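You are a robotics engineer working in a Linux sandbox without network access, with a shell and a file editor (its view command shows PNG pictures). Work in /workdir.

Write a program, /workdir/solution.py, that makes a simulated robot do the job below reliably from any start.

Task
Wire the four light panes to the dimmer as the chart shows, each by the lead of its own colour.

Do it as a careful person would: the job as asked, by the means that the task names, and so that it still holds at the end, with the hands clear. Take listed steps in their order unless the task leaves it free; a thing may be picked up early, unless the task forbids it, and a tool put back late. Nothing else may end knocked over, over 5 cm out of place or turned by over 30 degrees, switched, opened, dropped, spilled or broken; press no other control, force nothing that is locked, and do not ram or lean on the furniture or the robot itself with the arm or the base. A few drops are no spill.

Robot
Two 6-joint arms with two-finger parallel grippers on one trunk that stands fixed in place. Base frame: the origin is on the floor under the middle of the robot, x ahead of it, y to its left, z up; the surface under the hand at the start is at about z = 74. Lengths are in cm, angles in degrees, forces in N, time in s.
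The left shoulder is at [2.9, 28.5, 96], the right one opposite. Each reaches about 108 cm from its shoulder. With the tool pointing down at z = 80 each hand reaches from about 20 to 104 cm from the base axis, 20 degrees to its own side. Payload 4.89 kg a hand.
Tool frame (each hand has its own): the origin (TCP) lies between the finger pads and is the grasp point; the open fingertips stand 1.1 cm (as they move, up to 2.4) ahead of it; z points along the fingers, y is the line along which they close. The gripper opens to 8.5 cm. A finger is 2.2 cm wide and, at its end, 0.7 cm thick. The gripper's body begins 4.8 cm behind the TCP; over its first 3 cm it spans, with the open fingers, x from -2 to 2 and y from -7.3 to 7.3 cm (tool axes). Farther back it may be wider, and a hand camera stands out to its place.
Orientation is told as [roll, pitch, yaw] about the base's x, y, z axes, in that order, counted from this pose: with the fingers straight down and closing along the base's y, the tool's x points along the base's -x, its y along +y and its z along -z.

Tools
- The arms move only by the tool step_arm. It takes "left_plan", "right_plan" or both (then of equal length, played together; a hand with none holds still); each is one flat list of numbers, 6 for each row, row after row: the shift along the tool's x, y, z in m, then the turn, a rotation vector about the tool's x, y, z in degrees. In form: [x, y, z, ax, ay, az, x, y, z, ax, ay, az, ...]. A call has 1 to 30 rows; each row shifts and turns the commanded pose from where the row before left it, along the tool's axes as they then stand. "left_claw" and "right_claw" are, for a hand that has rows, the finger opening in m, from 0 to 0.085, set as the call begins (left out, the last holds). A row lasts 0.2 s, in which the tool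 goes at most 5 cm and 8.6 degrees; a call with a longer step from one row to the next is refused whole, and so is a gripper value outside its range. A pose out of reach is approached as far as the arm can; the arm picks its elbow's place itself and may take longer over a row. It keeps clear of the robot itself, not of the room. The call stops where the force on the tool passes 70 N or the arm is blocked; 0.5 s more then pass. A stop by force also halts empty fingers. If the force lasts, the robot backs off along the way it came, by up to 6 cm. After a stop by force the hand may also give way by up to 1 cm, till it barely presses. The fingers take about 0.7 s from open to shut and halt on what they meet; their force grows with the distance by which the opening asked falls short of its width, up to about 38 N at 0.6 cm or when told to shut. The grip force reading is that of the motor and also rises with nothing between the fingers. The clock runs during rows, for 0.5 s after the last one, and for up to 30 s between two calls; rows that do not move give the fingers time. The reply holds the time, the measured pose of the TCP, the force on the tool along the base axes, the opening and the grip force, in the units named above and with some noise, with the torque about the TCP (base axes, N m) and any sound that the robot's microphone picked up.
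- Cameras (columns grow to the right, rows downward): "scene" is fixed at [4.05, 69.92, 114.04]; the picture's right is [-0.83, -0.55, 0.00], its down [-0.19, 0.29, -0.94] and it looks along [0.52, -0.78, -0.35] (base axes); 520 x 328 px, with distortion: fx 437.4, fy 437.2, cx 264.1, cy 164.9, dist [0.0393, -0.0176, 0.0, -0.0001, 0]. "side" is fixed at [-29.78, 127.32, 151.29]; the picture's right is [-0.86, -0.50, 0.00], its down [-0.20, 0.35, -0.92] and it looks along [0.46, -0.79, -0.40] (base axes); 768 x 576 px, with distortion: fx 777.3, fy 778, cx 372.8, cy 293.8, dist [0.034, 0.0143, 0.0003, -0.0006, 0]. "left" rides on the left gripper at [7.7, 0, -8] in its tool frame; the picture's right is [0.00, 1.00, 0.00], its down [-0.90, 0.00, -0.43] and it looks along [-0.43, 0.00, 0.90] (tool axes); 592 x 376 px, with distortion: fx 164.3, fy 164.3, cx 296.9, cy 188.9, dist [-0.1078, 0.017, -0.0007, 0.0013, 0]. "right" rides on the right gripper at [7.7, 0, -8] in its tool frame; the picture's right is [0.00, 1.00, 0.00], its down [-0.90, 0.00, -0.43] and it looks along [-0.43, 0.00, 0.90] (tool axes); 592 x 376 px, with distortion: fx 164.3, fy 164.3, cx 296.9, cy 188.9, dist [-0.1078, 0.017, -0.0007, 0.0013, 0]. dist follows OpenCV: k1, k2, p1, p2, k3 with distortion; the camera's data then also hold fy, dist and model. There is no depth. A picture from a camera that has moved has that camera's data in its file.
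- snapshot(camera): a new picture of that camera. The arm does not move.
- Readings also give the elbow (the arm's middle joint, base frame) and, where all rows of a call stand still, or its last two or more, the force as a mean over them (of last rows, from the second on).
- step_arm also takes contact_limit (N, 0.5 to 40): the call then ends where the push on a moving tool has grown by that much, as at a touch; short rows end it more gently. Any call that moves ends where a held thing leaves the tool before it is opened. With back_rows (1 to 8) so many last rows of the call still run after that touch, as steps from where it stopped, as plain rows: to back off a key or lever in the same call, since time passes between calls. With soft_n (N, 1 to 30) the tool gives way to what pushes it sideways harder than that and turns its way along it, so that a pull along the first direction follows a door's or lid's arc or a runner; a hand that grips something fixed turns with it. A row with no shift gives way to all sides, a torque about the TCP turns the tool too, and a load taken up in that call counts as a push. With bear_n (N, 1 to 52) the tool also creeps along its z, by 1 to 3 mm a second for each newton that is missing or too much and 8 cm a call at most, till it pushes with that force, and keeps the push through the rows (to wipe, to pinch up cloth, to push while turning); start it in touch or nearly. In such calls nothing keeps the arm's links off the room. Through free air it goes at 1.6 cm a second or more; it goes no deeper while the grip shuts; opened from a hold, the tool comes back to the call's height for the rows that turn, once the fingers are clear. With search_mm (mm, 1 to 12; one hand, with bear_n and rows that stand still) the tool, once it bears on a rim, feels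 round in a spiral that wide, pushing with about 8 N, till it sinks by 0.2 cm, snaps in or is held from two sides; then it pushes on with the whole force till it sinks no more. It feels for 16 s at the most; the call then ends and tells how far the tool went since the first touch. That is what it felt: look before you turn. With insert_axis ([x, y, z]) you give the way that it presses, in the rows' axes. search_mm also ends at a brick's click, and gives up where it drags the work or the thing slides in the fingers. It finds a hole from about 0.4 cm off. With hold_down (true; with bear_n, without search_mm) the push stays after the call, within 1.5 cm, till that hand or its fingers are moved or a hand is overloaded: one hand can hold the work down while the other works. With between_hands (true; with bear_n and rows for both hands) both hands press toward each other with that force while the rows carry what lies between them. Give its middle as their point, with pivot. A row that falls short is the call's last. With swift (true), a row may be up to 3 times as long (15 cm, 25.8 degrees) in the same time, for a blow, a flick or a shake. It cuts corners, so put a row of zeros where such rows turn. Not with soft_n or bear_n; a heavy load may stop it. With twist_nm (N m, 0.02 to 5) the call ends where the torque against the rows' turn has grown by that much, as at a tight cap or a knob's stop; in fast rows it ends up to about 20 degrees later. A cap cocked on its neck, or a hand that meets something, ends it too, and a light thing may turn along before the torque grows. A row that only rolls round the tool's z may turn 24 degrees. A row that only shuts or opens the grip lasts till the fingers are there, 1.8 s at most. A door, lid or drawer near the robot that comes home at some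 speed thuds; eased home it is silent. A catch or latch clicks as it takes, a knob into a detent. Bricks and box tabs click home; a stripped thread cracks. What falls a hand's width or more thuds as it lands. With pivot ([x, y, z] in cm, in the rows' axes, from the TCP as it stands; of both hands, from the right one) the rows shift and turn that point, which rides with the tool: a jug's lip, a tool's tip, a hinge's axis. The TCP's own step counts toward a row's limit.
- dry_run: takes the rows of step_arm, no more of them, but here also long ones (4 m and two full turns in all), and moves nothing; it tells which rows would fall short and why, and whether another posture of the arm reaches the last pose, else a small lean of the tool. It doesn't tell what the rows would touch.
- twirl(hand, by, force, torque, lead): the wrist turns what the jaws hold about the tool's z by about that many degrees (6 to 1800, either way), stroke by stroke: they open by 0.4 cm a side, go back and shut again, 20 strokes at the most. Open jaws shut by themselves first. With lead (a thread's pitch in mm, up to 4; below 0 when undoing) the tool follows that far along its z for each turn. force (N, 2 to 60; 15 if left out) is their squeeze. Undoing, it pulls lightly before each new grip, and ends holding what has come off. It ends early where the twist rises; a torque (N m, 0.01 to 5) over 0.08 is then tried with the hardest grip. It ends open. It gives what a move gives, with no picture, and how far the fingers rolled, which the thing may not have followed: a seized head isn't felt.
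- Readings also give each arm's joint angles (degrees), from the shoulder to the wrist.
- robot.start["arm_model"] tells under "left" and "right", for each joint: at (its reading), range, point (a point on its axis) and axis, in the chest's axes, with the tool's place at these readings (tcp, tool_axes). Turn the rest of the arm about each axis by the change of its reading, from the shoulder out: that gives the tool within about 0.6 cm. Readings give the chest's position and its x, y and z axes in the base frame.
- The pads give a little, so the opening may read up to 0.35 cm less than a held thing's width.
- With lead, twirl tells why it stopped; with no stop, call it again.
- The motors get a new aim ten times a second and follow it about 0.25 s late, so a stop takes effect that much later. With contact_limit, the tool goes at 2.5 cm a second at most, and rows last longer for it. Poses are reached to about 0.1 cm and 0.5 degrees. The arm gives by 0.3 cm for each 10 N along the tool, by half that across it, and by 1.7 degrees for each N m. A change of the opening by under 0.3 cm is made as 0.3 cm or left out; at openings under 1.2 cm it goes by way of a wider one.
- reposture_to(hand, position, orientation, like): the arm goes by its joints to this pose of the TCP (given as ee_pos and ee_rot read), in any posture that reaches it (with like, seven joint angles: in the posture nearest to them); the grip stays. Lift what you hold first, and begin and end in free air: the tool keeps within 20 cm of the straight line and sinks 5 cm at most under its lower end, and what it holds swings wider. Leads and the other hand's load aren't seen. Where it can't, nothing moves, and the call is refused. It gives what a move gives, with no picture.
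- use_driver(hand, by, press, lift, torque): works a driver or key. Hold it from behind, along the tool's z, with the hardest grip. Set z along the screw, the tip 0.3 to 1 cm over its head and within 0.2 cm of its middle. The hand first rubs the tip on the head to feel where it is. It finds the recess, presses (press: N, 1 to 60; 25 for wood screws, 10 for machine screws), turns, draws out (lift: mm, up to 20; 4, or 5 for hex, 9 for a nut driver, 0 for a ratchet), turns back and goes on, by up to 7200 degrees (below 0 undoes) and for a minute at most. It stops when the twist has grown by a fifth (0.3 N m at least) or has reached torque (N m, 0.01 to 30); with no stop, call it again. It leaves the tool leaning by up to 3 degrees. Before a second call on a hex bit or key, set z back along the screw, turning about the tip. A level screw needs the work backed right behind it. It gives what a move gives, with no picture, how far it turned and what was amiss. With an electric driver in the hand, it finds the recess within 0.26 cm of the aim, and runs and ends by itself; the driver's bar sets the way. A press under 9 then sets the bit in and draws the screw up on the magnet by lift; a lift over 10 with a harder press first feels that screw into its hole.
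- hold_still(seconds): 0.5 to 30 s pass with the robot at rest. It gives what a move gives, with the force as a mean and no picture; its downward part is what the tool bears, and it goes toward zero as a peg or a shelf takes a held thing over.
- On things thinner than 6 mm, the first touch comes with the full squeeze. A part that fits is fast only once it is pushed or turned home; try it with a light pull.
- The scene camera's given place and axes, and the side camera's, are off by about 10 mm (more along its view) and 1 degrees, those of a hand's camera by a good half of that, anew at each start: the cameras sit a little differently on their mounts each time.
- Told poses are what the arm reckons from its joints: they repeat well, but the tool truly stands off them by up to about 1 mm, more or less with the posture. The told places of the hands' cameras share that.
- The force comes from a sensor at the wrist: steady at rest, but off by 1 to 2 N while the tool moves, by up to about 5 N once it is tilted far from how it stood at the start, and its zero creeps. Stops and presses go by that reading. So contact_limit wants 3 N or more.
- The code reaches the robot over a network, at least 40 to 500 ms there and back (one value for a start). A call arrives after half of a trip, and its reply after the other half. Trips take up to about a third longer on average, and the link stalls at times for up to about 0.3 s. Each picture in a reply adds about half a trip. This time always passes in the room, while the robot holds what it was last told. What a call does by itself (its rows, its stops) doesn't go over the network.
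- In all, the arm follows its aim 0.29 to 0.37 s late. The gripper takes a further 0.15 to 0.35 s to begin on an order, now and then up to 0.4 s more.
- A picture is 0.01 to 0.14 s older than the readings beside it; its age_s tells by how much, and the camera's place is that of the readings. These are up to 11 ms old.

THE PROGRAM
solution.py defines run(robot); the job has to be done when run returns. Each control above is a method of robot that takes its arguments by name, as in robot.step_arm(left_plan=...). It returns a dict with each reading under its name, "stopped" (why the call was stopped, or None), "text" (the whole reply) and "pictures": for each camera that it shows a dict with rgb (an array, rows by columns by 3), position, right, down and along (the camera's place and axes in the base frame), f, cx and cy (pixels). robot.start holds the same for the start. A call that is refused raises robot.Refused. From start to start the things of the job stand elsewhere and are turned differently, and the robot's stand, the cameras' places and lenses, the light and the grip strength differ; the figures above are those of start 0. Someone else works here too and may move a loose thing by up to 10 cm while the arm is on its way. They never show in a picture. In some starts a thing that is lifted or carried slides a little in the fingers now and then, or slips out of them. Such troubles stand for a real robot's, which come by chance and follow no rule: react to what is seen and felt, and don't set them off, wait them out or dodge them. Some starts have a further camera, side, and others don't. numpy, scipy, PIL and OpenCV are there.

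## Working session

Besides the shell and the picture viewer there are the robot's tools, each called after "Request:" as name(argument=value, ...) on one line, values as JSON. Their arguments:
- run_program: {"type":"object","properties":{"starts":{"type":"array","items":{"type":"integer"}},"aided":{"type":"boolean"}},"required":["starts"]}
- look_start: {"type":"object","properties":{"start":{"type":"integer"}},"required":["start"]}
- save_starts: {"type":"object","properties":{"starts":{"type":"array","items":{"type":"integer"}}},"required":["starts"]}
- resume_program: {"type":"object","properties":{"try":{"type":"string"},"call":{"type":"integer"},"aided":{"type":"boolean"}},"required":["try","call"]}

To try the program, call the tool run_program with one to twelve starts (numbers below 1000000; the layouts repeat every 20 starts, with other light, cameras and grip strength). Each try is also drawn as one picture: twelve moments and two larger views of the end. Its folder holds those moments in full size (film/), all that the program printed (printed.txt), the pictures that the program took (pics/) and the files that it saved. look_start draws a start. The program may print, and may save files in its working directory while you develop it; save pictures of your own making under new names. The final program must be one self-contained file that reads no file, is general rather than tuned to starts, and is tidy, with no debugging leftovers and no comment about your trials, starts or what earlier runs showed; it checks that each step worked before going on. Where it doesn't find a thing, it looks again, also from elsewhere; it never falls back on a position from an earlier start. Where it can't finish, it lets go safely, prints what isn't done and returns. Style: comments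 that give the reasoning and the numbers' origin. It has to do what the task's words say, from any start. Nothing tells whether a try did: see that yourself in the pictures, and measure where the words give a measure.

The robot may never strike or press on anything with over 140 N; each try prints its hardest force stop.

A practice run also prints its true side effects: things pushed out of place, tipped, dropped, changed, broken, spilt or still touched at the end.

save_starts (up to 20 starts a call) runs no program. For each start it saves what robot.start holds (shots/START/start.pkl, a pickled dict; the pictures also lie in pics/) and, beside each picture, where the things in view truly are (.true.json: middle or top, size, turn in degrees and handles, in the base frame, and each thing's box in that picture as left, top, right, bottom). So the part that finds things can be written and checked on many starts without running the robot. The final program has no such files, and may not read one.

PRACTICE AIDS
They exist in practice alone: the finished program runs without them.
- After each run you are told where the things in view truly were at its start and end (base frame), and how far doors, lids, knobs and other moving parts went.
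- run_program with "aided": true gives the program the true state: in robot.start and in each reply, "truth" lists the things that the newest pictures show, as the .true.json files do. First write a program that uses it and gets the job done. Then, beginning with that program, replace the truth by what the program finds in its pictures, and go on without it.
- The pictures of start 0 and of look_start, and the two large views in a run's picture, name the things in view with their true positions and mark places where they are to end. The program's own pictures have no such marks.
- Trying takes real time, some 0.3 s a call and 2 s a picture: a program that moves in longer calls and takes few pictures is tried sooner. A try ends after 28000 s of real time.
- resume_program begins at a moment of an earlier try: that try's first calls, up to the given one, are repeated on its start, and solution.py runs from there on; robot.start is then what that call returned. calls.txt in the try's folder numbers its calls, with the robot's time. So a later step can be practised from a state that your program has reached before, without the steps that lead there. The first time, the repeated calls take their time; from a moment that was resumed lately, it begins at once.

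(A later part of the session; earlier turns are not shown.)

```bash
cd /workdir && cat src/g_plan.py; cat dev/dbg.py; cat dev/mk.sh; cat dev/ctx.sh
```

```text
# ---------------------------------------------------------------- choosing grasps and holds

GRASP_Z = TABLE_Z + FINGERTIP + 0.06    # the fingertips just clear the table
GRASP_BACK = 0.25       # the TCP behind the body's middle: the pads then end 0.45 cm short of its front
OPENING = 2.2           # 0.55 cm of play on each side of a plug, and little room for a cord to get between
FRAME_OPENING = 4.5     # 1.5 cm of play on each side of a screen's frame, which leans where it stands on a cord
CORD_GAPS = (0.1, 0.75)     # what the fingers read when shut on a cord of 0.3 cm, or on two
PLUG_DROP = GRASP_Z - TABLE_Z - PLUG_RADIUS     # a held plug's axis below the TCP
PIN_REACH = GRASP_BACK + BODY_LENGTH / 2 + PIN_LENGTH       # its pin's tip ahead of the TCP
HOLD_FORCE = 45.0       # a box slides at about 7 N and a plug latches at 16; this makes the box stand about 30
HOLD_PULL = 8.0         # the holding hand also draws the box towards the plug, by half of what that takes
ARM_GIVE = 0.04         # cm for each newton, sideways at the fingertips


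class Grasp:
    """A way to take a plug. With a `socket`, (box, index), it holds the plug squarely, fit for going in
    there; without one it only serves to move the plug. `gaps` bound what the shut fingers should read."""

    def __init__(self, plug, hand, pose, opening=OPENING, gaps=(0.95, 1.2), socket=None):
        self.plug, self.hand, self.pose, self.opening, self.gaps, self.socket = plug, hand, pose, opening, gaps, socket
        self.tips = pose.place + FINGERTIP * pose.axes[:, 2]
        self.by_cord = gaps == CORD_GAPS

    def is_like(self, other):
        """Whether the other took hold of the same plug's body, or of the same piece of cord."""
        return (self.plug.colour, self.by_cord) == (other.plug.colour, other.by_cord) \
            and np.linalg.norm(self.tips - other.tips) < 2.0


def way_down(arm, pose, opening):
    """Balls that fill the arm's way straight down to this pose on the table; None if it is out of reach."""
    way = [arm.balls(pose.at_height(z), opening) for z in (TRAVEL_Z + 1, TABLE_Z + 8, TABLE_Z + 5, pose.place[2])]
    return None if any(balls is None for balls in way) else np.vstack(way)


def room_for_grasp(arms, hand, boxes, pose, opening):
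    """The least room while the hand comes down to this pose, with the other one parked."""
    balls = way_down(arms[hand], pose, opening)
    if balls is None:
        return -np.inf
    return min(room_to_boxes(balls, boxes), room_between(balls, arms[other_hand(hand)].parked_balls) - 1.0)


def square_grasp(arms, boxes, plug, socket):
    """The grasp from straight above with the pin pointing away from the camera, or None."""
    hand = plugging_hand(*socket)
    place = plug.middle - GRASP_BACK * unit(plug.heading)
    # The wrist cannot reach a gap of 18 degrees, but the shutting pads turn a plug by half of that.
    for skew, turns in itertools.product((0, 5, -5, 10, -10), (0, 360, -360)):
        pose = Pose([*place[:2], GRASP_Z], [0, 0, wrap(plug.heading) + skew + turns])
        if room_for_grasp(arms, hand, boxes, pose, OPENING) > 0.3:
            return Grasp(plug, hand, pose, socket=socket)
    return None


def both_hands_grasps(plug, tips, pitch, yaw, opening, gaps):
    """All the ways for either hand to bring its fingertips to this place and attitude."""
    for hand, flip, turns in itertools.product(HANDS, (0, 180), (0, 360, -360)):
        pose = Pose(tips, [0, pitch, wrap(yaw + flip) + turns])
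        yield Grasp(plug, hand, pose.shifted(-FINGERTIP * pose.axes[:, 2]), opening, gaps)


def body_grasps(cords, plug):
    """Ways to take a plug by its body just to move it: askew, leaning, or over the cords beside it. Each as (cost, grasp)."""
    for back, skew, lift, pitch in itertools.product((0.0, 1.0, -1.1), (0, 25, -25, 45, -45), (0.0, 0.3), (0, 20, -20)):
        if not (pitch and lift) and not (back and abs(skew) > 30):
            opening = OPENING + 3.6 * np.sin(np.radians(skew)) ** 2
            tips = plug.middle - back * unit(plug.heading)
            tips[2] = GRASP_Z - FINGERTIP + lift + 1.1 * abs(np.sin(np.radians(pitch)))     # a leaning pad's corner is lower
            low, high = cords.under(tips, plug.heading + skew, 1.3, opening / 2 + 0.8)
            # Lifted by a cord's thickness the fingertips pass over the cords on the table, and still reach below the axis.
            cost = high + low * (0.2 if lift else 1.0) + lift + abs(skew) / 100 + abs(pitch) / 40 + 0.15 * abs(back)
            for grasp in both_hands_grasps(plug, tips, pitch, plug.heading + skew, opening, (0.9, 1.25 + abs(skew) / 25)):
                yield cost, grasp


def cord_grasps(cords, plug):
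    """Ways to take a plug by a free stretch of its cord, which draws it out from under others. Each as (cost, grasp)."""
    for middle, heading, length, scatter in cords.stretches(plug):
        # Once it is drawn along, the plug lies in line with that stretch. A single straight cord scatters by 0.25 cm.
        trailing = Plug(plug.colour, middle + length * unit(heading) + PLUG_RADIUS * UP, heading, plug.score)
        cost = 0.5 + length / 20 + 6 * max(0.0, scatter - 0.25) + sum(cords.under(middle, heading, 1.5, 2.1, but=plug.colour))
        for grasp in both_hands_grasps(trailing, middle + 0.06 * UP, 0, heading, OPENING, CORD_GAPS):
            yield cost, grasp


def cheapest_grasp(arms, boxes, choices, tried):
    """Of these (cost, grasp) the best for which there is room, or None."""
    def surcharge(grasp):
        # Far over on the other side an arm may be stopped by the other's shoulder.
        crossing = max(0.0, -arms[grasp.hand].side * grasp.pose.place[1]) / 20
        repeats = sum(1.5 + 0.5 * (other.hand == grasp.hand) for other in tried if grasp.is_like(other))
        return crossing + repeats + abs(grasp.pose.angles[2]) / 1000

    choices = [(cost + surcharge(grasp), grasp) for cost, grasp in choices]
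    best = (np.inf, None)
    for cost, grasp in sorted(choices, key=lambda choice: choice[0]):
        if cost < best[0]:
            room = room_for_grasp(arms, grasp.hand, boxes, grasp.pose, grasp.opening)
            if room > 0.2:
                best = min(best, (cost + max(0.0, 1.0 - room), grasp), key=lambda choice: choice[0])
    return best[1]


def plugging_hand(box, index):
    """The hand on the socket's side of the box, so that the arms do not cross when the other holds it."""
    return "left" if box.offsets[index] > 0 else "right"


def plugging_pose(box, index, depth, roll=0.0):
    """The TCP's pose with the held plug's pin this deep in the socket. The plug is round, so the hand may roll."""
    tip = Pose(box.at(depth, box.offsets[index]), [roll, 0, box.yaw])
    return tip.shifted(tip.axes @ [PIN_REACH, 0.0, -PLUG_DROP])


def viewing_pose(target, angles, distance, sight=24.0, aside=0.0):
    """The pose from which the hand's camera sees the target at this distance, `sight` degrees off the
    tool's z. The camera sits at [7.7, 0, -8] in the tool's axes; the fingers hide all from 32 degrees on."""
    pose, sight = Pose(target, angles), np.radians(sight)
    return pose.shifted(pose.axes @ (distance * np.array([np.sin(sight), 0, -np.cos(sight)]) - [7.7, -aside, -8]))


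def helping_poses(box, place):
    """Where a hand can keep a box from being dragged by the cord that runs under it at this place. It takes a screen by
    the frame's middle, where the upright bar is. The dimmer is too deep for that: the fingertips go before its top edge."""
    if box.is_dimmer:
        left = np.clip((place - box.middle) @ unit(box.yaw + 90), 2 - box.width / 2, box.width / 2 - 2)
        tcp, turns = box.at(-2.0, left, BOX_HEIGHT - SOCKET_HEIGHT - 1.3 + FINGERTIP), (0, 90, -90, 45, -45)
    else:
        tcp, turns = box.at(FRAME_FROM + FRAME_THICKNESS / 2, 0.0, FRAME_HEIGHT - SOCKET_HEIGHT), (-90, 90)
    return sorted((Pose(tcp, [0, 0, box.yaw + turn]) for turn in turns), key=lambda pose: abs(pose.angles[2]))


def best_hold(arms, boxes, box, index, hand):
    """How the other hand is to hold the box down while `hand` plugs this socket: its pose, with the
    shut fingertips on the box's top, and the roll of the plugging hand. None if there is no room."""
    arm, holder = arms[hand], arms[other_hand(hand)]
    swept = {}
    for roll in arm.side * np.array([0.0, -12.0, 10.0]):
        balls = [arm.balls(plugging_pose(box, index, depth, roll).shifted(rise * UP), OPENING)
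                 for depth, rise in ((PIN_LENGTH, 0), (PIN_LENGTH, 2.5), (PIN_LENGTH, 4.8), (-2.0, 2.5))]
        if all(b is not None and room_to_boxes(b, boxes) > 0.1 for b in balls):
            swept[roll] = np.vstack(balls)
    corners = np.array(list(itertools.product((0, BOX_DEPTH), (-box.width / 2, box.width / 2))))
    choices = []
    for behind, lever in itertools.product((2.5, 4.5, 6.5) if box.is_dimmer else (2.5,), np.arange(4.0, 15.1, 1.2)):
        spot = np.array([behind, box.offsets[index] - arm.side * lever])
        # The box turns about the fingertips when the push's moment passes that of the friction at its
        # corners: 0.55 of their load, which is their share of the hold and of about 12 N of weight.
        load = 3 + HOLD_FORCE * np.prod(1 - np.abs(corners - spot) / [BOX_DEPTH, box.width], axis=1)
        stands = 0.55 * load @ np.linalg.norm(corners - spot, axis=1) / lever
        if abs(spot[1]) < box.width / 2 - 1.6:
            for lean, tip_back, turn, roll in itertools.product((0, 12, 24), range(-36, 37, 12), range(-90, 91, 30), swept):
                awkward = np.hypot(lean, tip_back) / 5 + abs(turn) / 30 + abs(roll) / 5
                choices.append((awkward - min(stands, 30), *spot, lean, tip_back, turn, roll))
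    best = (0.2, None)
    for _, behind, left, lean, tip_back, turn, roll in sorted(choices):
        leaning = Rotation.from_euler("ZXY", [box.yaw, arm.side * lean, -tip_back], degrees=True)
        pose = Pose(box.at(behind, left, BOX_HEIGHT - SOCKET_HEIGHT),
                    (leaning * Rotation.from_euler("z", turn, degrees=True)).as_euler("xyz", degrees=True))
        pose = pose.shifted(-FINGERTIP * pose.axes[:, 2])
        balls = holder.balls(pose, 0.0)
        # The pads themselves are meant to touch, so the room to the boxes is judged a little higher up.
        room = -np.inf if balls is None else room_to_boxes(balls + [0, 0, 1.8, 0], boxes)
        if room > best[0]:
            room = min(room, room_between(balls, swept[roll]) - 0.3)
        if room > best[0]:
            best = (room, (pose, roll))
            if room > 1.1:
                break
    return best[1]


# ======== dev overlay (never part of the final program)
import time as _time, pickle as _pickle
_f=lambda a,n=2:'['+','.join(f'{v:.{n}f}' for v in np.ravel(a))+']'
_LOG=open('log.txt','w')
def log(*a): print(*a,file=_LOG,flush=True)
class _Spy:
    def __init__(s,r): s.r=r; s.start=r.start; s.Refused=r.Refused; s.n=0; s.truth=[]; s.truths={}; s.snaps=[]; s.t0=_time.time()
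    def snapshot(s,**k):
        x=s.r.snapshot(**k); s.n+=1; s.truth=x.get('truth',[]); s.truths[s.n]=s.truth; s.snaps.append(s.n); log(f'  #{s.n} snap',k['camera']); return x
    def step_arm(s,**k):
        x=s.r.step_arm(**k); s.n+=1
        hs=[h for h in HANDS if h+'_plan' in k]; hold=[f"{h[0]}F{_f(x[h+'_contact_force'],0)}" for h in HANDS if h not in hs and x[h+'_contact_force'][2]>15]
        o={a.replace('contact_limit','cl'):(np.round(b,3).tolist() if not isinstance(b,bool) else b) for a,b in k.items() if 'plan' not in a}
        extra=[l for l in x['text'].splitlines() if l.startswith('heard') or ':' not in l]
        log(f"  #{s.n} t{x['t']:.0f}/{_time.time()-s.t0:.0f}",*[f"{h[0].upper()} {len(k[h+'_plan'])//6}r {_f(x[h+'_ee_pos'])} {_f(x[h+'_ee_rot'],1)} F{_f(x[h+'_contact_force'],1)} g{x[h+'_finger_gap']}" for h in hs],o or '',('STOP '+x['stopped'].replace('stopped in row','row').replace('the force on the tool changed by as much as was asked','limit').split(';')[0][:90]) if x['stopped'] else '',*extra,*hold)
        return x
    def __getattr__(s,a): return getattr(s.r,a)
def _d(x):
    if isinstance(x,Grasp): return f"Grasp({x.hand} {x.plug.colour} {_f(x.plug.middle[:2])} h{x.plug.heading:.0f} s{x.plug.score:.2f} to={(x.socket[0].kinds[0],x.socket[1]) if x.socket else None} {_f(x.pose.place)} {_f(x.pose.angles,0)} o{x.opening:.1f}{' CORD' if x.by_cord else ''})"
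    if isinstance(x,Box): return f"Box({x.kinds[0]} {_f(x.middle)} {x.yaw:.1f} {list(x.plugged)})"
    if isinstance(x,Pose): return f"{_f(x.place)}{_f(x.angles,0)}"
    if isinstance(x,(tuple,list)): return '('+' '.join(map(_d,x))+')'
    if isinstance(x,View): return 'V'
    if isinstance(x,np.ndarray): return _f(x,1)
    if isinstance(x,Plug): return f'Plug({x.colour} {_f(x.middle)} h{x.heading:.0f} s{x.score:.2f})'
    if isinstance(x,float): return f'{x:.2f}'
    return str(x)
_LOOKS=[]
def _trace(name):
    f=getattr(Job,name,None)
    if f is None: return
    def g(self,*a,**k):
        if name not in ('follow_box','pairings','aim','choose','carry','grasp_for'): log('>',name,_d(a))
        try: r=f(self,*a,**k)
        except Trouble as e:
            log('! TROUBLE in',name,':',e)
            if not getattr(e,'told',0): e.told=1; print(f'#{self.robot.n} {name}: {e}'.replace('stopped in row','row').replace('the force on the tool changed by as much as was asked','limit').split(';')[0][:100])
            raise
        if name=='pairings':
            r=list(r)
            if r: log('<',name,_d([(p,s[0].kinds[0],s[1]) for p,s in r]))
        elif name=='look_over':
            _LOOKS.append(([(len(self.robot.snaps)-4+k,self.robot.snaps[k-4],v.camera.mount.copy(),v.camera.white) for k,v in enumerate(self.views)],[(b.kinds,b.middle.copy(),b.yaw,dict(b.plugged)) for b in self.boxes],[(t['name'],t.get('centre')) for n in self.robot.snaps[-4:] for t in self.robot.truths[n]]))
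            _pickle.dump(_LOOKS,open('looks.pkl','wb'))
            if self.doubtful: print('#',self.robot.n,'doubtful',_d(self.doubtful))
        elif r is not None or name=='choose': log('<',name,_d(r),_d(a[0]) if name in('follow_box','grasp_for') else '')
        return r
    setattr(Job,name,g)
for _n in 'calibrate follow_box choose take hold_box find_hole push_home press_again plug_in put_down aim pairings carry look_over grasp_for draw_out brace lift_screen release_screen'.split(): _trace(_n)
_run=run
def run(robot):
    spy=_Spy(robot)
    _run(spy)
    print('calls',spy.n,'real',round(_time.time()-spy.t0))
#!/bin/bash
# mk.sh [extra files]: builds solution.py from src, with dev files appended
cd /workdir; cat src/[a-x]_*.py "$@" > solution.py; python -m py_compile solution.py
#!/bin/bash
# ctx.sh run call [before] [after]
f=runs/$1/log.txt; n=$(grep -n "^  #$2 " $f | head -1 | cut -d: -f1); b=${3:-6}; a=${4:-2}
sed -n "$((n-b>1?n-b:1)),$((n+a))p" $f | sed -e 's/stopped in row/row/; s/the force on the tool changed by as much as was asked.\{0,8\}/limit/; s/contact_limit/cl/; s/0.022000000000000002/.022/' | cut -c1-210; echo
```

```bash
cd /workdir && grep -n "TROUBLE in carry\|^> take\|^> put_down\|^> plug_in\|^> draw_out\|TROUBLE in take" runs/025_start34/log.txt | cut -c1-200 | sed -n 1,140p
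```

```text
49:> draw_out (Box(red [55.71,-23.40,78.31] 4.2 []) green [55.5,-25.8,74.2])
50:> take (Grasp(left green [47.38,-9.67] h114 s0.95 to=None [47.38,-9.67,76.47] [0,0,-66] o2.2))
63:> put_down ([36.2,12.7,75.1])
85:> draw_out (Box(red [55.67,-23.29,78.42] 3.9 []) green [54.7,-14.5,74.3])
86:> take (Grasp(left green [38.96,-9.86] h138 s0.98 to=None [38.96,-9.86,76.47] [0,0,-42] o2.2))
99:> put_down ([15.0,-2.7,74.9])
121:> draw_out (Box(red [55.72,-23.11,78.45] 4.1 []) green [54.8,-15.4,74.3])
122:> take (Grasp(left green [33.02,-3.73] h138 s0.97 to=None [33.02,-3.73,76.47] [0,0,-42] o2.2))
135:> put_down ([11.0,8.1,74.8])
163:> take (Grasp(left green [43.47,8.75] h110 s0.97 to=('white', 1) [43.56,8.52,76.47] [0,0,110] o2.2))
174:> plug_in (Box(white [60.19,-0.13,78.25] 3.5 []) 1)
177:! TROUBLE in carry : a cord holds the hand back
179:> put_down ()
203:> take (Grasp(left red [50.13,1.53] h-81 s0.97 to=('red', 0) [50.09,1.77,76.47] [0,0,-81] o2.2))
214:> plug_in (Box(red [55.94,-23.11,78.43] 4.9 []) 0)
267:> take (Grasp(left red [55.57,2.41] h-52 s0.96 to=None [54.96,3.20,76.47] [0,0,-28] o2.8))
275:> put_down ()
298:> take (Grasp(left red [50.31,2.97] h-45 s0.96 to=('white', 0) [50.13,3.15,76.47] [0,0,-45] o2.2))
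309:> plug_in (Box(white [60.19,-0.12,78.21] 3.5 []) 0)
357:> take (Grasp(left amber [40.17,1.50] h-94 s0.91 to=None [40.66,9.13,76.47] [0,0,86] o2.2 CORD))
364:> put_down ()
386:> take (Grasp(right amber [46.65,11.43] h-100 s0.96 to=('green', 1) [46.69,11.67,76.47] [0,0,-100] o2.2))
397:> plug_in (Box(green [60.77,23.76,78.26] 2.3 []) 1)
448:> take (Grasp(right amber [33.98,1.78] h-100 s0.99 to=('white', 3) [34.03,2.03,76.47] [0,0,-100] o2.2))
459:> plug_in (Box(white [60.23,-0.13,78.24] 3.5 [0]) 3)
508:> take (Grasp(right blue [37.56,-14.88] h86 s0.98 to=('red', 1) [37.54,-15.13,76.47] [0,0,86] o2.2))
519:> plug_in (Box(red [56.03,-23.13,78.27] 3.7 [0]) 1)
574:> take (Grasp(right blue [32.81,-14.52] h86 s0.97 to=('white', 2) [32.79,-14.77,76.47] [0,0,86] o2.2))
585:> plug_in (Box(white [60.25,-0.12,78.24] 3.5 [0, 3]) 2)
634:> take (Grasp(left green [42.25,7.01] h117 s0.97 to=None [44.95,1.65,76.47] [0,0,-63] o2.2 CORD))
640:> put_down ()
643:! TROUBLE in carry : a cord holds the hand back
663:> take (Grasp(right green [42.21,8.11] h111 s0.97 to=None [42.21,8.11,76.47] [0,0,-69] o2.2))
672:> put_down ()
675:! TROUBLE in carry : a cord holds the hand back
695:> take (Grasp(left green [42.08,8.48] h113 s0.96 to=None [43.43,5.30,76.47] [0,0,-67] o2.2 CORD))
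701:> put_down ()
704:! TROUBLE in carry : a cord holds the hand back
724:> take (Grasp(left green [42.27,8.21] h112 s0.96 to=None [42.27,8.21,76.47] [0,0,-68] o2.2))
732:> put_down ()
735:! TROUBLE in carry : a cord holds the hand back
755:> take (Grasp(right green [42.63,7.28] h118 s0.94 to=None [45.39,2.12,76.47] [0,0,-62] o2.2 CORD))
761:> put_down ()
764:! TROUBLE in carry : a cord holds the hand back
784:> take (Grasp(left green [42.83,7.40] h117 s0.97 to=None [46.47,0.34,76.47] [0,0,-63] o2.2 CORD))
790:> put_down ()
793:! TROUBLE in carry : a cord holds the hand back
813:> take (Grasp(right green [43.08,7.77] h115 s0.96 to=None [46.67,0.01,76.47] [0,0,-65] o2.2 CORD))
819:> put_down ()
822:! TROUBLE in carry : a cord holds the hand back
842:> take (Grasp(left green [43.05,7.73] h115 s0.96 to=None [45.55,2.28,76.47] [0,0,-65] o2.2 CORD))
848:> put_down ()
851:! TROUBLE in carry : a cord holds the hand back
871:> take (Grasp(right green [42.62,8.83] h114 s0.96 to=None [44.00,5.67,76.47] [0,0,-66] o2.2 CORD))
878:> put_down ()
881:! TROUBLE in carry : a cord holds the hand back
901:> take (Grasp(right green [42.41,7.22] h120 s0.96 to=None [47.78,-2.15,76.47] [0,0,-60] o2.2 CORD))
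909:> put_down ()
912:! TROUBLE in carry : a cord holds the hand back
932:> take (Grasp(left green [42.80,7.58] h119 s0.92 to=None [48.01,-1.89,76.47] [0,0,-61] o2.2 CORD))
938:> put_down ()
941:! TROUBLE in carry : a cord holds the hand back
961:> take (Grasp(left green [42.70,9.19] h114 s0.84 to=None [42.25,10.19,76.77] [0,0,-66] o2.2))
969:> put_down ()
972:! TROUBLE in carry : a cord holds the hand back
992:> take (Grasp(left green [42.97,9.32] h112 s0.92 to=None [42.55,10.33,76.47] [0,0,-68] o2.2))
1000:> put_down ()
1003:! TROUBLE in carry : a cord holds the hand back
1023:> take (Grasp(right green [43.31,9.57] h112 s0.91 to=None [42.89,10.58,76.47] [0,0,-68] o2.2))
1032:> put_down ()
1035:! TROUBLE in carry : a cord holds the hand back
1055:> take (Grasp(left green [43.87,8.84] h112 s0.92 to=None [47.08,0.92,76.47] [0,0,-68] o2.2 CORD))
1061:> put_down ()
1064:! TROUBLE in carry : a cord holds the hand back
1084:> take (Grasp(left green [43.30,9.81] h113 s0.83 to=None [44.85,6.23,76.47] [0,0,-67] o2.2 CORD))
1090:> put_down ()
1093:! TROUBLE in carry : a cord holds the hand back
1113:> take (Grasp(right green [43.45,8.79] h113 s0.80 to=None [47.12,0.08,76.47] [0,0,-67] o2.2 CORD))
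1119:> put_down ()
1122:! TROUBLE in carry : a cord holds the hand back
1142:> take (Grasp(right green [33.27,-3.78] h141 s0.98 to=None [32.41,-3.09,76.47] [0,0,-39] o2.2))
1150:> put_down ()
1170:> take (Grasp(left green [31.37,-8.46] h177 s0.96 to=('white', 1) [31.62,-8.48,76.47] [0,0,-183] o2.2))
1181:> plug_in (Box(white [60.29,-0.11,78.22] 3.3 [0, 3, 2]) 1)
1231:> take (Grasp(right green [42.59,8.50] h116 s0.79 to=None [47.58,-1.92,76.47] [0,0,-64] o2.2 CORD))
1237:> put_down ()
1240:! TROUBLE in carry : a cord holds the hand back
1259:> take (Grasp(right green [43.89,9.42] h105 s0.80 to=None [45.63,2.89,76.47] [0,0,-75] o2.2 CORD))
1265:> put_down ()
1268:! TROUBLE in carry : a cord holds the hand back
1287:> take (Grasp(left green [43.73,9.60] h104 s0.79 to=None [45.22,3.64,76.47] [0,0,-76] o2.2 CORD))
1293:> put_down ()
1296:! TROUBLE in carry : a cord holds the hand back
1315:> take (Grasp(left green [44.05,9.46] h107 s0.78 to=None [45.55,4.59,76.47] [0,0,-73] o2.2 CORD))
1321:> put_down ()
1342:> take (Grasp(left green [51.46,0.63] h21 s0.94 to=('green', 0) [51.23,0.54,76.47] [0,0,21] o2.2))
1353:> plug_in (Box(green [60.71,23.73,78.27] 2.1 [1]) 0)
```

```bash
cd /workdir && sed -n 136,200p runs/025_start34/log.txt | cut -c1-220; sed -n 612,680p runs/025_start34/log.txt | cut -c1-220; cat dev/pic.py; cat dev/t13.py
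```

```text
  #103 t246/298 L 2r [33.17,-3.82,77.67] [-0.1,-0.1,-42.0] F[-0.7,0.5,0.1] g1.09 {'cl': 4.5} 
  #104 t248/301 L 6r [33.14,-3.84,76.58] [-0.1,-0.1,-42.0] F[-0.6,0.2,-0.2] g1.09 {'cl': 4} 
  #105 t250/303 L 1r [33.17,-3.80,76.58] [0.2,-0.2,-42.0] F[-0.4,0.5,0.3] g2.24 {'left_claw': 0.022} 
< draw_out True 
> release_screen ()
  #106 t252/306 R 11r [61.74,-22.73,94.15] [0.2,0.0,-85.6] F[-0.1,0.0,-10.2] g1.41 {'cl': 5} STOP row 9 (right hand): limit
  #107 t254/309 R 1r [61.67,-22.69,94.15] [0.3,0.0,-85.6] F[0.2,0.3,0.4] g4.48 {'right_claw': 0.045} 
  #108 t256/310 R 4r [61.69,-22.67,98.99] [0.3,0.0,-85.6] F[-0.2,0.2,0.6] g4.48  
  #109 t257/311 L 3r [33.14,-3.78,84.96] [0.2,-0.3,-42.0] F[-0.6,0.1,-0.5] g2.24  
> look_over ((47 14 24))
  #110 t262/313 L 14r [44.20,13.83,91.05] [0.1,-39.9,-0.1] F[-0.6,1.2,-0.5] g8.48 {'left_claw': 0.085} 
  #111 t267/315 R 22r [44.25,-14.12,90.92] [-0.1,-39.9,-0.2] F[-1.1,0.6,0.3] g8.48 {'right_claw': 0.085} 
  #112 snap left
  #113 snap right
< follow_box True Box(white [60.19,-0.13,78.25] 3.5 [])
< follow_box True Box(red [55.95,-23.11,78.44] 4.7 [])
< follow_box True Box(green [60.77,23.75,78.26] 2.2 [])
  #114 t271/321 L 8r [46.98,13.87,98.01] [-0.1,-0.1,0.1] F[-0.1,0.3,-0.2] g8.48 {'left_claw': 0.085} 
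  #115 t274/322 R 8r [47.02,-14.09,98.04] [-0.1,-0.4,-0.1] F[0.2,0.5,0.1] g8.48 {'right_claw': 0.085} 
  #116 snap left
  #117 snap right
< pairings ((Plug(red [50.12,1.55,74.55] h-81 s0.97) red 0) (Plug(red [54.87,2.21,74.55] h-81 s0.96) white 0))
< pairings ((Plug(amber [35.77,1.60,74.55] h-92 s0.99) white 3) (Plug(amber [40.58,1.51,74.55] h-90 s0.98) green 1))
< pairings ((Plug(green [43.47,8.75,74.55] h110 s0.97) white 1) (Plug(green [33.14,-3.58,74.55] h140 s0.98) green 0))
< pairings ((Plug(blue [37.59,-14.90,74.55] h86 s0.98) red 1) (Plug(blue [32.84,-14.51,74.55] h86 s0.97) white 2))
< grasp_for Grasp(left green [43.47,8.75] h110 s0.97 to=('white', 1) [43.56,8.52,76.47] [0,0,110] o2.2) Plug(green [43.47,8.75,74.55] h110 s0.97)
< choose Grasp(left green [43.47,8.75] h110 s0.97 to=('white', 1) [43.56,8.52,76.47] [0,0,110] o2.2) 
> take (Grasp(left green [43.47,8.75] h110 s0.97 to=('white', 1) [43.56,8.52,76.47] [0,0,110] o2.2))
  #118 t280/329 R 11r [36.06,-38.06,118.01] [0.1,0.3,-0.1] F[0.0,0.7,0.3] g0.0 {'right_claw': 0.0} 
  #119 t284/331 L 16r [43.62,8.52,84.95] [0.1,-0.3,109.5] F[0.0,0.4,0.8] g2.24 {'left_claw': 0.022} 
  #120 snap left
< aim Grasp(left green [43.11,8.45] h111 s0.96 to=('white', 1) [43.20,8.22,76.47] [0,0,111] o2.2) 
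  #121 t287/334 L 3r [43.15,8.26,80.49] [0.1,0.1,111.0] F[-0.7,0.6,0.3] g2.24 {'cl': 6} 
  #122 snap left
< aim Grasp(left green [43.12,8.40] h111 s0.91 to=('white', 1) [43.21,8.17,76.47] [0,0,111] o2.2) 
  #123 t290/336 L 2r [43.20,8.20,77.29] [0.1,0.1,111.0] F[-0.4,0.3,0.4] g2.24 {'cl': 6} 
  #124 t292/338 L 5r [43.23,8.12,76.47] [-0.4,0.0,111.0] F[-0.6,0.1,0.3] g2.24 {'cl': 4} 
  #125 t293/340 L 1r [43.23,8.12,76.46] [-0.4,0.0,111.0] F[-0.7,0.4,0.3] g1.09 {'left_claw': 0.0} 
> plug_in (Box(white [60.19,-0.13,78.25] 3.5 []) 1)
  #126 t296/344 L 9r [43.25,8.05,81.23] [-0.4,0.1,111.0] F[0.7,-2.1,-0.5] g1.09 {'cl': 4.5} STOP row 4 (left hand): limit
  #127 t298/346 L 3r [43.21,8.21,76.44] [-0.2,-0.1,111.0] F[-1.4,-0.2,2.2] g1.09  
! TROUBLE in carry : a cord holds the hand back
! TROUBLE in plug_in : a cord holds the hand back
> put_down ()
  #128 t299/347 L 2r [43.25,8.23,77.66] [-0.2,-0.1,111.0] F[-0.9,0.2,-0.7] g1.09 {'cl': 4.5} 
  #129 t301/351 L 6r [43.16,8.15,76.52] [0.3,-0.1,111.0] F[-0.8,0.0,0.4] g1.09 {'cl': 4} 
  #130 t303/352 L 1r [43.16,8.15,76.53] [0.3,-0.1,111.0] F[-1.2,0.0,0.5] g2.24 {'left_claw': 0.022} 
  #131 t304/353 L 3r [43.13,8.18,85.02] [0.1,0.0,111.0] F[-0.6,-0.1,0.1] g2.24  
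  #132 t308/355 L 16r [35.99,38.07,117.90] [0.0,-0.2,0.0] F[-0.8,0.2,-0.1] g0.0 {'left_claw': 0.0} 
> look_over ((47 14 24))
  #133 t312/357 R 12r [44.21,-14.12,91.04] [0.4,-40.0,0.0] F[-1.1,0.1,0.1] g8.51 {'right_claw': 0.085} 
  #134 t315/358 L 12r [44.10,13.83,91.10] [-0.1,-39.7,-0.1] F[-0.2,1.8,-0.2] g8.51 {'left_claw': 0.085} 
  #135 snap left
  #136 snap right
< follow_box True Box(white [60.22,-0.15,78.23] 3.4 [])
< follow_box True Box(red [55.94,-23.11,78.43] 4.9 [])
< follow_box True Box(green [60.77,23.75,78.27] 2.3 [])
  #137 t319/364 L 7r [47.00,13.86,98.01] [0.0,0.0,0.0] F[-0.9,0.1,-0.1] g8.51 {'left_claw': 0.085} 
  #138 t322/365 R 8r [46.93,-14.11,98.03] [-0.2,-0.1,0.1] F[0.0,0.3,0.4] g8.51 {'right_claw': 0.085} 
  #139 snap left
  #140 snap right
< pairings ((Plug(red [50.13,1.53,74.55] h-81 s0.97) red 0) (Plug(red [54.89,2.19,74.55] h-81 s0.97) white 0))
< pairings ((Plug(amber [35.76,1.59,74.55] h-92 s0.99) white 3) (Plug(amber [40.55,1.49,74.55] h-92 s0.98) green 1))
< pairings ((Plug(green [43.10,8.57,74.55] h111 s0.97) white 1) (Plug(green [33.17,-3.60,74.55] h140 s0.98) green 0))
< pairings ((Plug(blue [37.59,-14.90,74.55] h86 s0.98) red 1) (Plug(blue [32.81,-14.55,74.55] h86 s0.98) white 2))
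  #428 t926/1116 R 3r [58.50,-3.06,80.05] [11.9,0.1,3.5] F[-11.7,-4.7,2.7] g1.09   lF[-11,4,46]
  #429 t927/1118 R 3r [58.57,-3.05,80.06] [11.9,0.2,3.6] F[-13.9,-4.0,2.9] g1.09   lF[-11,4,45]
  #430 t929/1121 R 3r [58.91,-3.02,80.04] [12.2,-0.2,3.1] F[-8.5,-1.5,-1.0] g1.09   heard: snap lF[-11,4,46]
  #431 t931/1123 R 1r [58.89,-2.97,80.04] [12.1,-0.3,3.1] F[-0.1,0.6,0.7] g2.24 {'right_claw': 0.022}  lF[-11,4,46]
  #432 t932/1125 R 3r [59.21,-3.54,82.56] [12.3,-0.8,3.0] F[0.0,0.6,0.7] g2.24   lF[-11,4,46]
  #433 t934/1126 L 3r [64.31,5.84,85.37] [-12.0,-0.1,3.2] F[0.1,0.8,0.3] g0.0  
  #434 t936/1126 R 1r [56.17,-3.74,84.90] [12.3,-0.8,3.1] F[0.4,0.3,0.6] g2.24  
> look_over ((47 14 24))
  #435 t939/1128 R 10r [44.22,-14.07,91.00] [-0.1,-39.7,0.0] F[-0.2,0.9,-0.2] g8.51 {'right_claw': 0.085} 
  #436 t941/1129 L 9r [44.22,13.91,90.95] [-0.2,-40.0,0.4] F[-0.4,2.1,-0.1] g8.48 {'left_claw': 0.085} 
  #437 snap left
  #438 snap right
< follow_box True Box(white [60.25,-0.12,78.23] 3.3 [0, 3, 2])
< follow_box False Box(red [55.83,-23.06,78.27] 3.7 [0, 1])
< follow_box True Box(green [60.69,23.74,78.27] 2.1 [1])
  #439 t946/1135 R 7r [46.98,-14.10,98.05] [0.3,-0.2,0.0] F[0.2,0.5,0.6] g8.51 {'right_claw': 0.085} 
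  #440 t948/1136 L 8r [46.99,13.89,98.07] [-0.1,-0.1,-0.2] F[-0.4,0.6,0.3] g8.48 {'left_claw': 0.085} 
  #441 snap left
  #442 snap right
< pairings ((Plug(green [42.05,7.98,74.55] h112 s0.97) white 1) (Plug(green [33.12,-3.62,74.55] h138 s0.98) green 0))
< grasp_for Grasp(left green [42.25,7.01] h117 s0.97 to=None [44.95,1.65,76.47] [0,0,-63] o2.2 CORD) Plug(green [42.05,7.98,74.55] h112 s0.97)
< choose Grasp(left green [42.25,7.01] h117 s0.97 to=None [44.95,1.65,76.47] [0,0,-63] o2.2 CORD) 
> take (Grasp(left green [42.25,7.01] h117 s0.97 to=None [44.95,1.65,76.47] [0,0,-63] o2.2 CORD))
  #443 t953/1142 R 11r [35.95,-37.92,118.05] [-0.3,-0.3,0.1] F[0.7,0.1,0.9] g0.0 {'right_claw': 0.0} 
  #444 t956/1144 L 10r [44.94,1.64,84.94] [0.1,0.1,-63.3] F[-0.5,1.0,0.6] g2.24 {'left_claw': 0.022} 
  #445 t960/1147 L 3r [44.99,1.65,77.26] [0.2,0.1,-63.3] F[-0.6,0.7,0.5] g2.24 {'cl': 6} 
  #446 t962/1150 L 4r [44.96,1.66,76.42] [-0.4,0.1,-63.3] F[-0.9,0.4,0.1] g2.24 {'cl': 4} 
  #447 t963/1153 L 1r [44.95,1.65,76.42] [-0.4,0.1,-63.3] F[-1.0,0.1,0.8] g0.29 {'left_claw': 0.0} 
> put_down ()
  #448 t968/1166 L 15r [45.01,1.61,79.18] [-0.4,0.1,-63.3] F[-0.3,0.0,0.2] g0.29 {'cl': 4.5} STOP row 3 (left hand): limit
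  #449 t969/1170 L 2r [44.86,1.75,76.50] [-0.4,0.1,-63.3] F[-0.7,0.7,1.0] g0.29  
! TROUBLE in carry : a cord holds the hand back
  #450 t970/1174 L 2r [44.85,1.75,77.59] [0.1,0.1,-63.3] F[-0.7,0.0,-0.4] g0.29 {'cl': 4.5} 
  #451 t972/1178 L 6r [44.87,1.73,76.57] [0.1,-0.4,-63.3] F[-1.0,0.4,1.0] g0.29 {'cl': 4} 
  #452 t974/1181 L 1r [44.87,1.73,76.57] [0.1,-0.4,-63.3] F[-0.5,0.4,0.1] g2.18 {'left_claw': 0.022} 
  #453 t975/1183 L 3r [44.85,1.74,85.06] [0.1,-0.4,-63.3] F[-1.1,0.4,0.0] g2.18  
> look_over ((47 14 24))
  #454 t979/1185 L 15r [44.20,13.79,90.95] [0.2,-39.9,0.2] F[-0.4,1.6,0.0] g8.51 {'left_claw': 0.085} 
  #455 t982/1186 R 12r [44.29,-14.10,90.99] [0.1,-39.9,-0.1] F[-0.4,0.4,0.2] g8.51 {'right_claw': 0.085} 
  #456 snap left
  #457 snap right
< follow_box True Box(white [60.25,-0.14,78.24] 3.3 [0, 3, 2])
< follow_box False Box(red [55.83,-23.06,78.27] 3.7 [0, 1])
< follow_box True Box(green [60.71,23.71,78.27] 2.1 [1])
  #458 t988/1191 R 8r [46.97,-14.15,97.99] [0.0,-0.1,0.0] F[0.0,0.0,0.3] g8.51 {'right_claw': 0.085} 
  #459 t990/1192 L 8r [46.99,13.89,98.02] [-0.2,0.0,0.1] F[-1.1,1.2,0.3] g8.51 {'left_claw': 0.085} 
  #460 snap left
  #461 snap right
< pairings ((Plug(green [42.21,8.11,74.55] h111 s0.97) white 1) (Plug(green [33.13,-3.64,74.55] h138 s0.98) green 0))
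< grasp_for Grasp(right green [42.21,8.11] h111 s0.97 to=None [42.21,8.11,76.47] [0,0,-69] o2.2) Plug(green [42.21,8.11,74.55] h111 s0.97)
< choose Grasp(right green [42.21,8.11] h111 s0.97 to=None [42.21,8.11,76.47] [0,0,-69] o2.2) 
> take (Grasp(right green [42.21,8.11] h111 s0.97 to=None [42.21,8.11,76.47] [0,0,-69] o2.2))
  #462 t995/1197 L 11r [36.07,37.93,118.05] [0.0,-0.1,0.1] F[-0.8,0.2,-0.2] g0.0 {'left_claw': 0.0} 
  #463 t998/1199 R 11r [42.23,8.13,84.99] [0.0,0.1,-68.9] F[-0.2,0.0,0.6] g2.24 {'right_claw': 0.022} 
  #464 snap right
< aim Grasp(right green [42.28,7.92] h111 s0.96 to=None [42.28,7.92,76.47] [0,0,-69] o2.2) 
  #465 t1003/1203 R 3r [42.25,7.83,77.25] [0.0,0.0,-68.9] F[-0.1,0.1,1.2] g2.24 {'cl': 6} 
  #466 t1004/1204 R 2r [42.27,7.92,77.26] [0.0,0.0,-68.9] F[0.3,0.2,1.1] g2.24 {'cl': 8} 
  #467 t1006/1205 R 4r [42.30,7.92,76.52] [0.0,0.0,-69.4] F[0.2,0.5,1.1] g2.24 {'cl': 4} 
  #468 t1007/1206 R 1r [42.30,7.92,76.52] [0.0,0.1,-69.4] F[0.1,0.1,1.2] g1.09 {'right_claw': 0.0} 
> put_down ()
  #469 t1013/1218 R 13r [42.40,7.87,80.92] [0.1,-0.1,-69.4] F[1.6,-2.5,0.3] g1.09 {'cl': 4.5} STOP row 4 (right hand): limit
  #470 t1014/1221 R 3r [42.15,8.00,76.52] [-0.1,0.0,-69.4] F[-0.2,-0.2,1.0] g1.09  
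! TROUBLE in carry : a cord holds the hand back
  #471 t1016/1223 R 2r [42.14,8.00,77.59] [-0.2,0.0,-69.4] F[0.0,-0.3,0.7] g1.09 {'cl': 4.5} 
  #472 t1018/1227 R 6r [42.13,7.99,76.63] [0.3,0.0,-69.4] F[0.0,-0.2,0.6] g1.09 {'cl': 4} 
  #473 t1019/1229 R 1r [42.18,8.03,76.64] [0.3,0.0,-69.4] F[-0.3,0.0,0.8] g2.24 {'right_claw': 0.022} 
  #474 t1021/1230 R 3r [42.16,8.02,84.97] [0.3,0.0,-69.4] F[-0.2,0.1,0.6] g2.24  
> look_over ((47 14 24))
# pic.py run scale cols call...: tiles the pictures of these calls (upper part), enlarged
import sys,re,glob,os,cv2,numpy as np
run=sys.argv[1]; sc=float(sys.argv[2]); cols=int(sys.argv[3])
fs=[f for f in sorted(glob.glob(f'/workdir/runs/{run}/pics/*.png'),key=lambda f:int(os.path.basename(f).split('_')[0])) if not os.path.basename(f).startswith('000') and ('left' in f or 'right' in f)]
calls=[int(m.group(1)) for m in re.finditer(r'#(\d+) snap',open(f'/workdir/runs/{run}/log.txt').read())]
assert len(fs)==len(calls),(len(fs),len(calls))
T=[]
for a in sys.argv[4:]:
    c=int(a.rstrip('c')); k=int(np.argmin(np.abs(np.array(calls)-c))); im=cv2.imread(fs[k])
    im=cv2.resize(im[100:250,197:397],None,fx=sc*2.96,fy=sc*2.96*260/444,interpolation=cv2.INTER_CUBIC) if a.endswith('cc') else cv2.resize(im[95:225,149:445],None,fx=2*sc,fy=2*sc,interpolation=cv2.INTER_CUBIC) if a.endswith('c') else cv2.resize(im[:260],None,fx=sc,fy=sc,interpolation=cv2.INTER_CUBIC)
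    cv2.putText(im,f'#{calls[k]}',(3,14),0,.5,(0,255,255),1); T.append(im)
T+=[T[0]*0]*(-len(T)%cols)
cv2.imwrite('/tmp/a.png',np.vstack([np.hstack(T[i:i+cols]) for i in range(0,len(T),cols)]))
exec(open('/workdir/dev/rp.py').read())
import sys
T=[]
for run in sys.argv[1:]:
    views,boxes,*_=next(looks(run)); row=[]
    for v,s in ((views[2],1),(views[3],-1)):
        x,y=np.meshgrid(np.arange(62,22,-.11),boxes[0].middle[1]+(np.arange(45,0,-.11) if s>0 else np.arange(0,-45,-.11)),indexing='ij')
        P=np.stack([x,y,np.full_like(x,74.15)],-1)
        im=cv2.remap(v.rgb/v.camera.white*200,v.project(P).astype(np.float32),None,cv2.INTER_CUBIC)
        row.append(np.clip(im,0,255).astype(np.uint8)[...,::-1])
    im=np.ascontiguousarray(np.hstack(row)); cv2.putText(im,run,(3,14),0,.5,(0,0,255),1); T.append(im)
T+=[T[0]*0]*(len(T)%2)
cv2.imwrite('/tmp/a.png',np.vstack([np.hstack(T[i:i+2]) for i in range(0,len(T),2)]))
```

```bash
cd /workdir && python dev/pic.py 025_start34 1.5 2 116 117 441 442 438 464 && cp /tmp/a.png /tmp/a1.png; python dev/t13.py 025_start34
```

```text
(no output)
```

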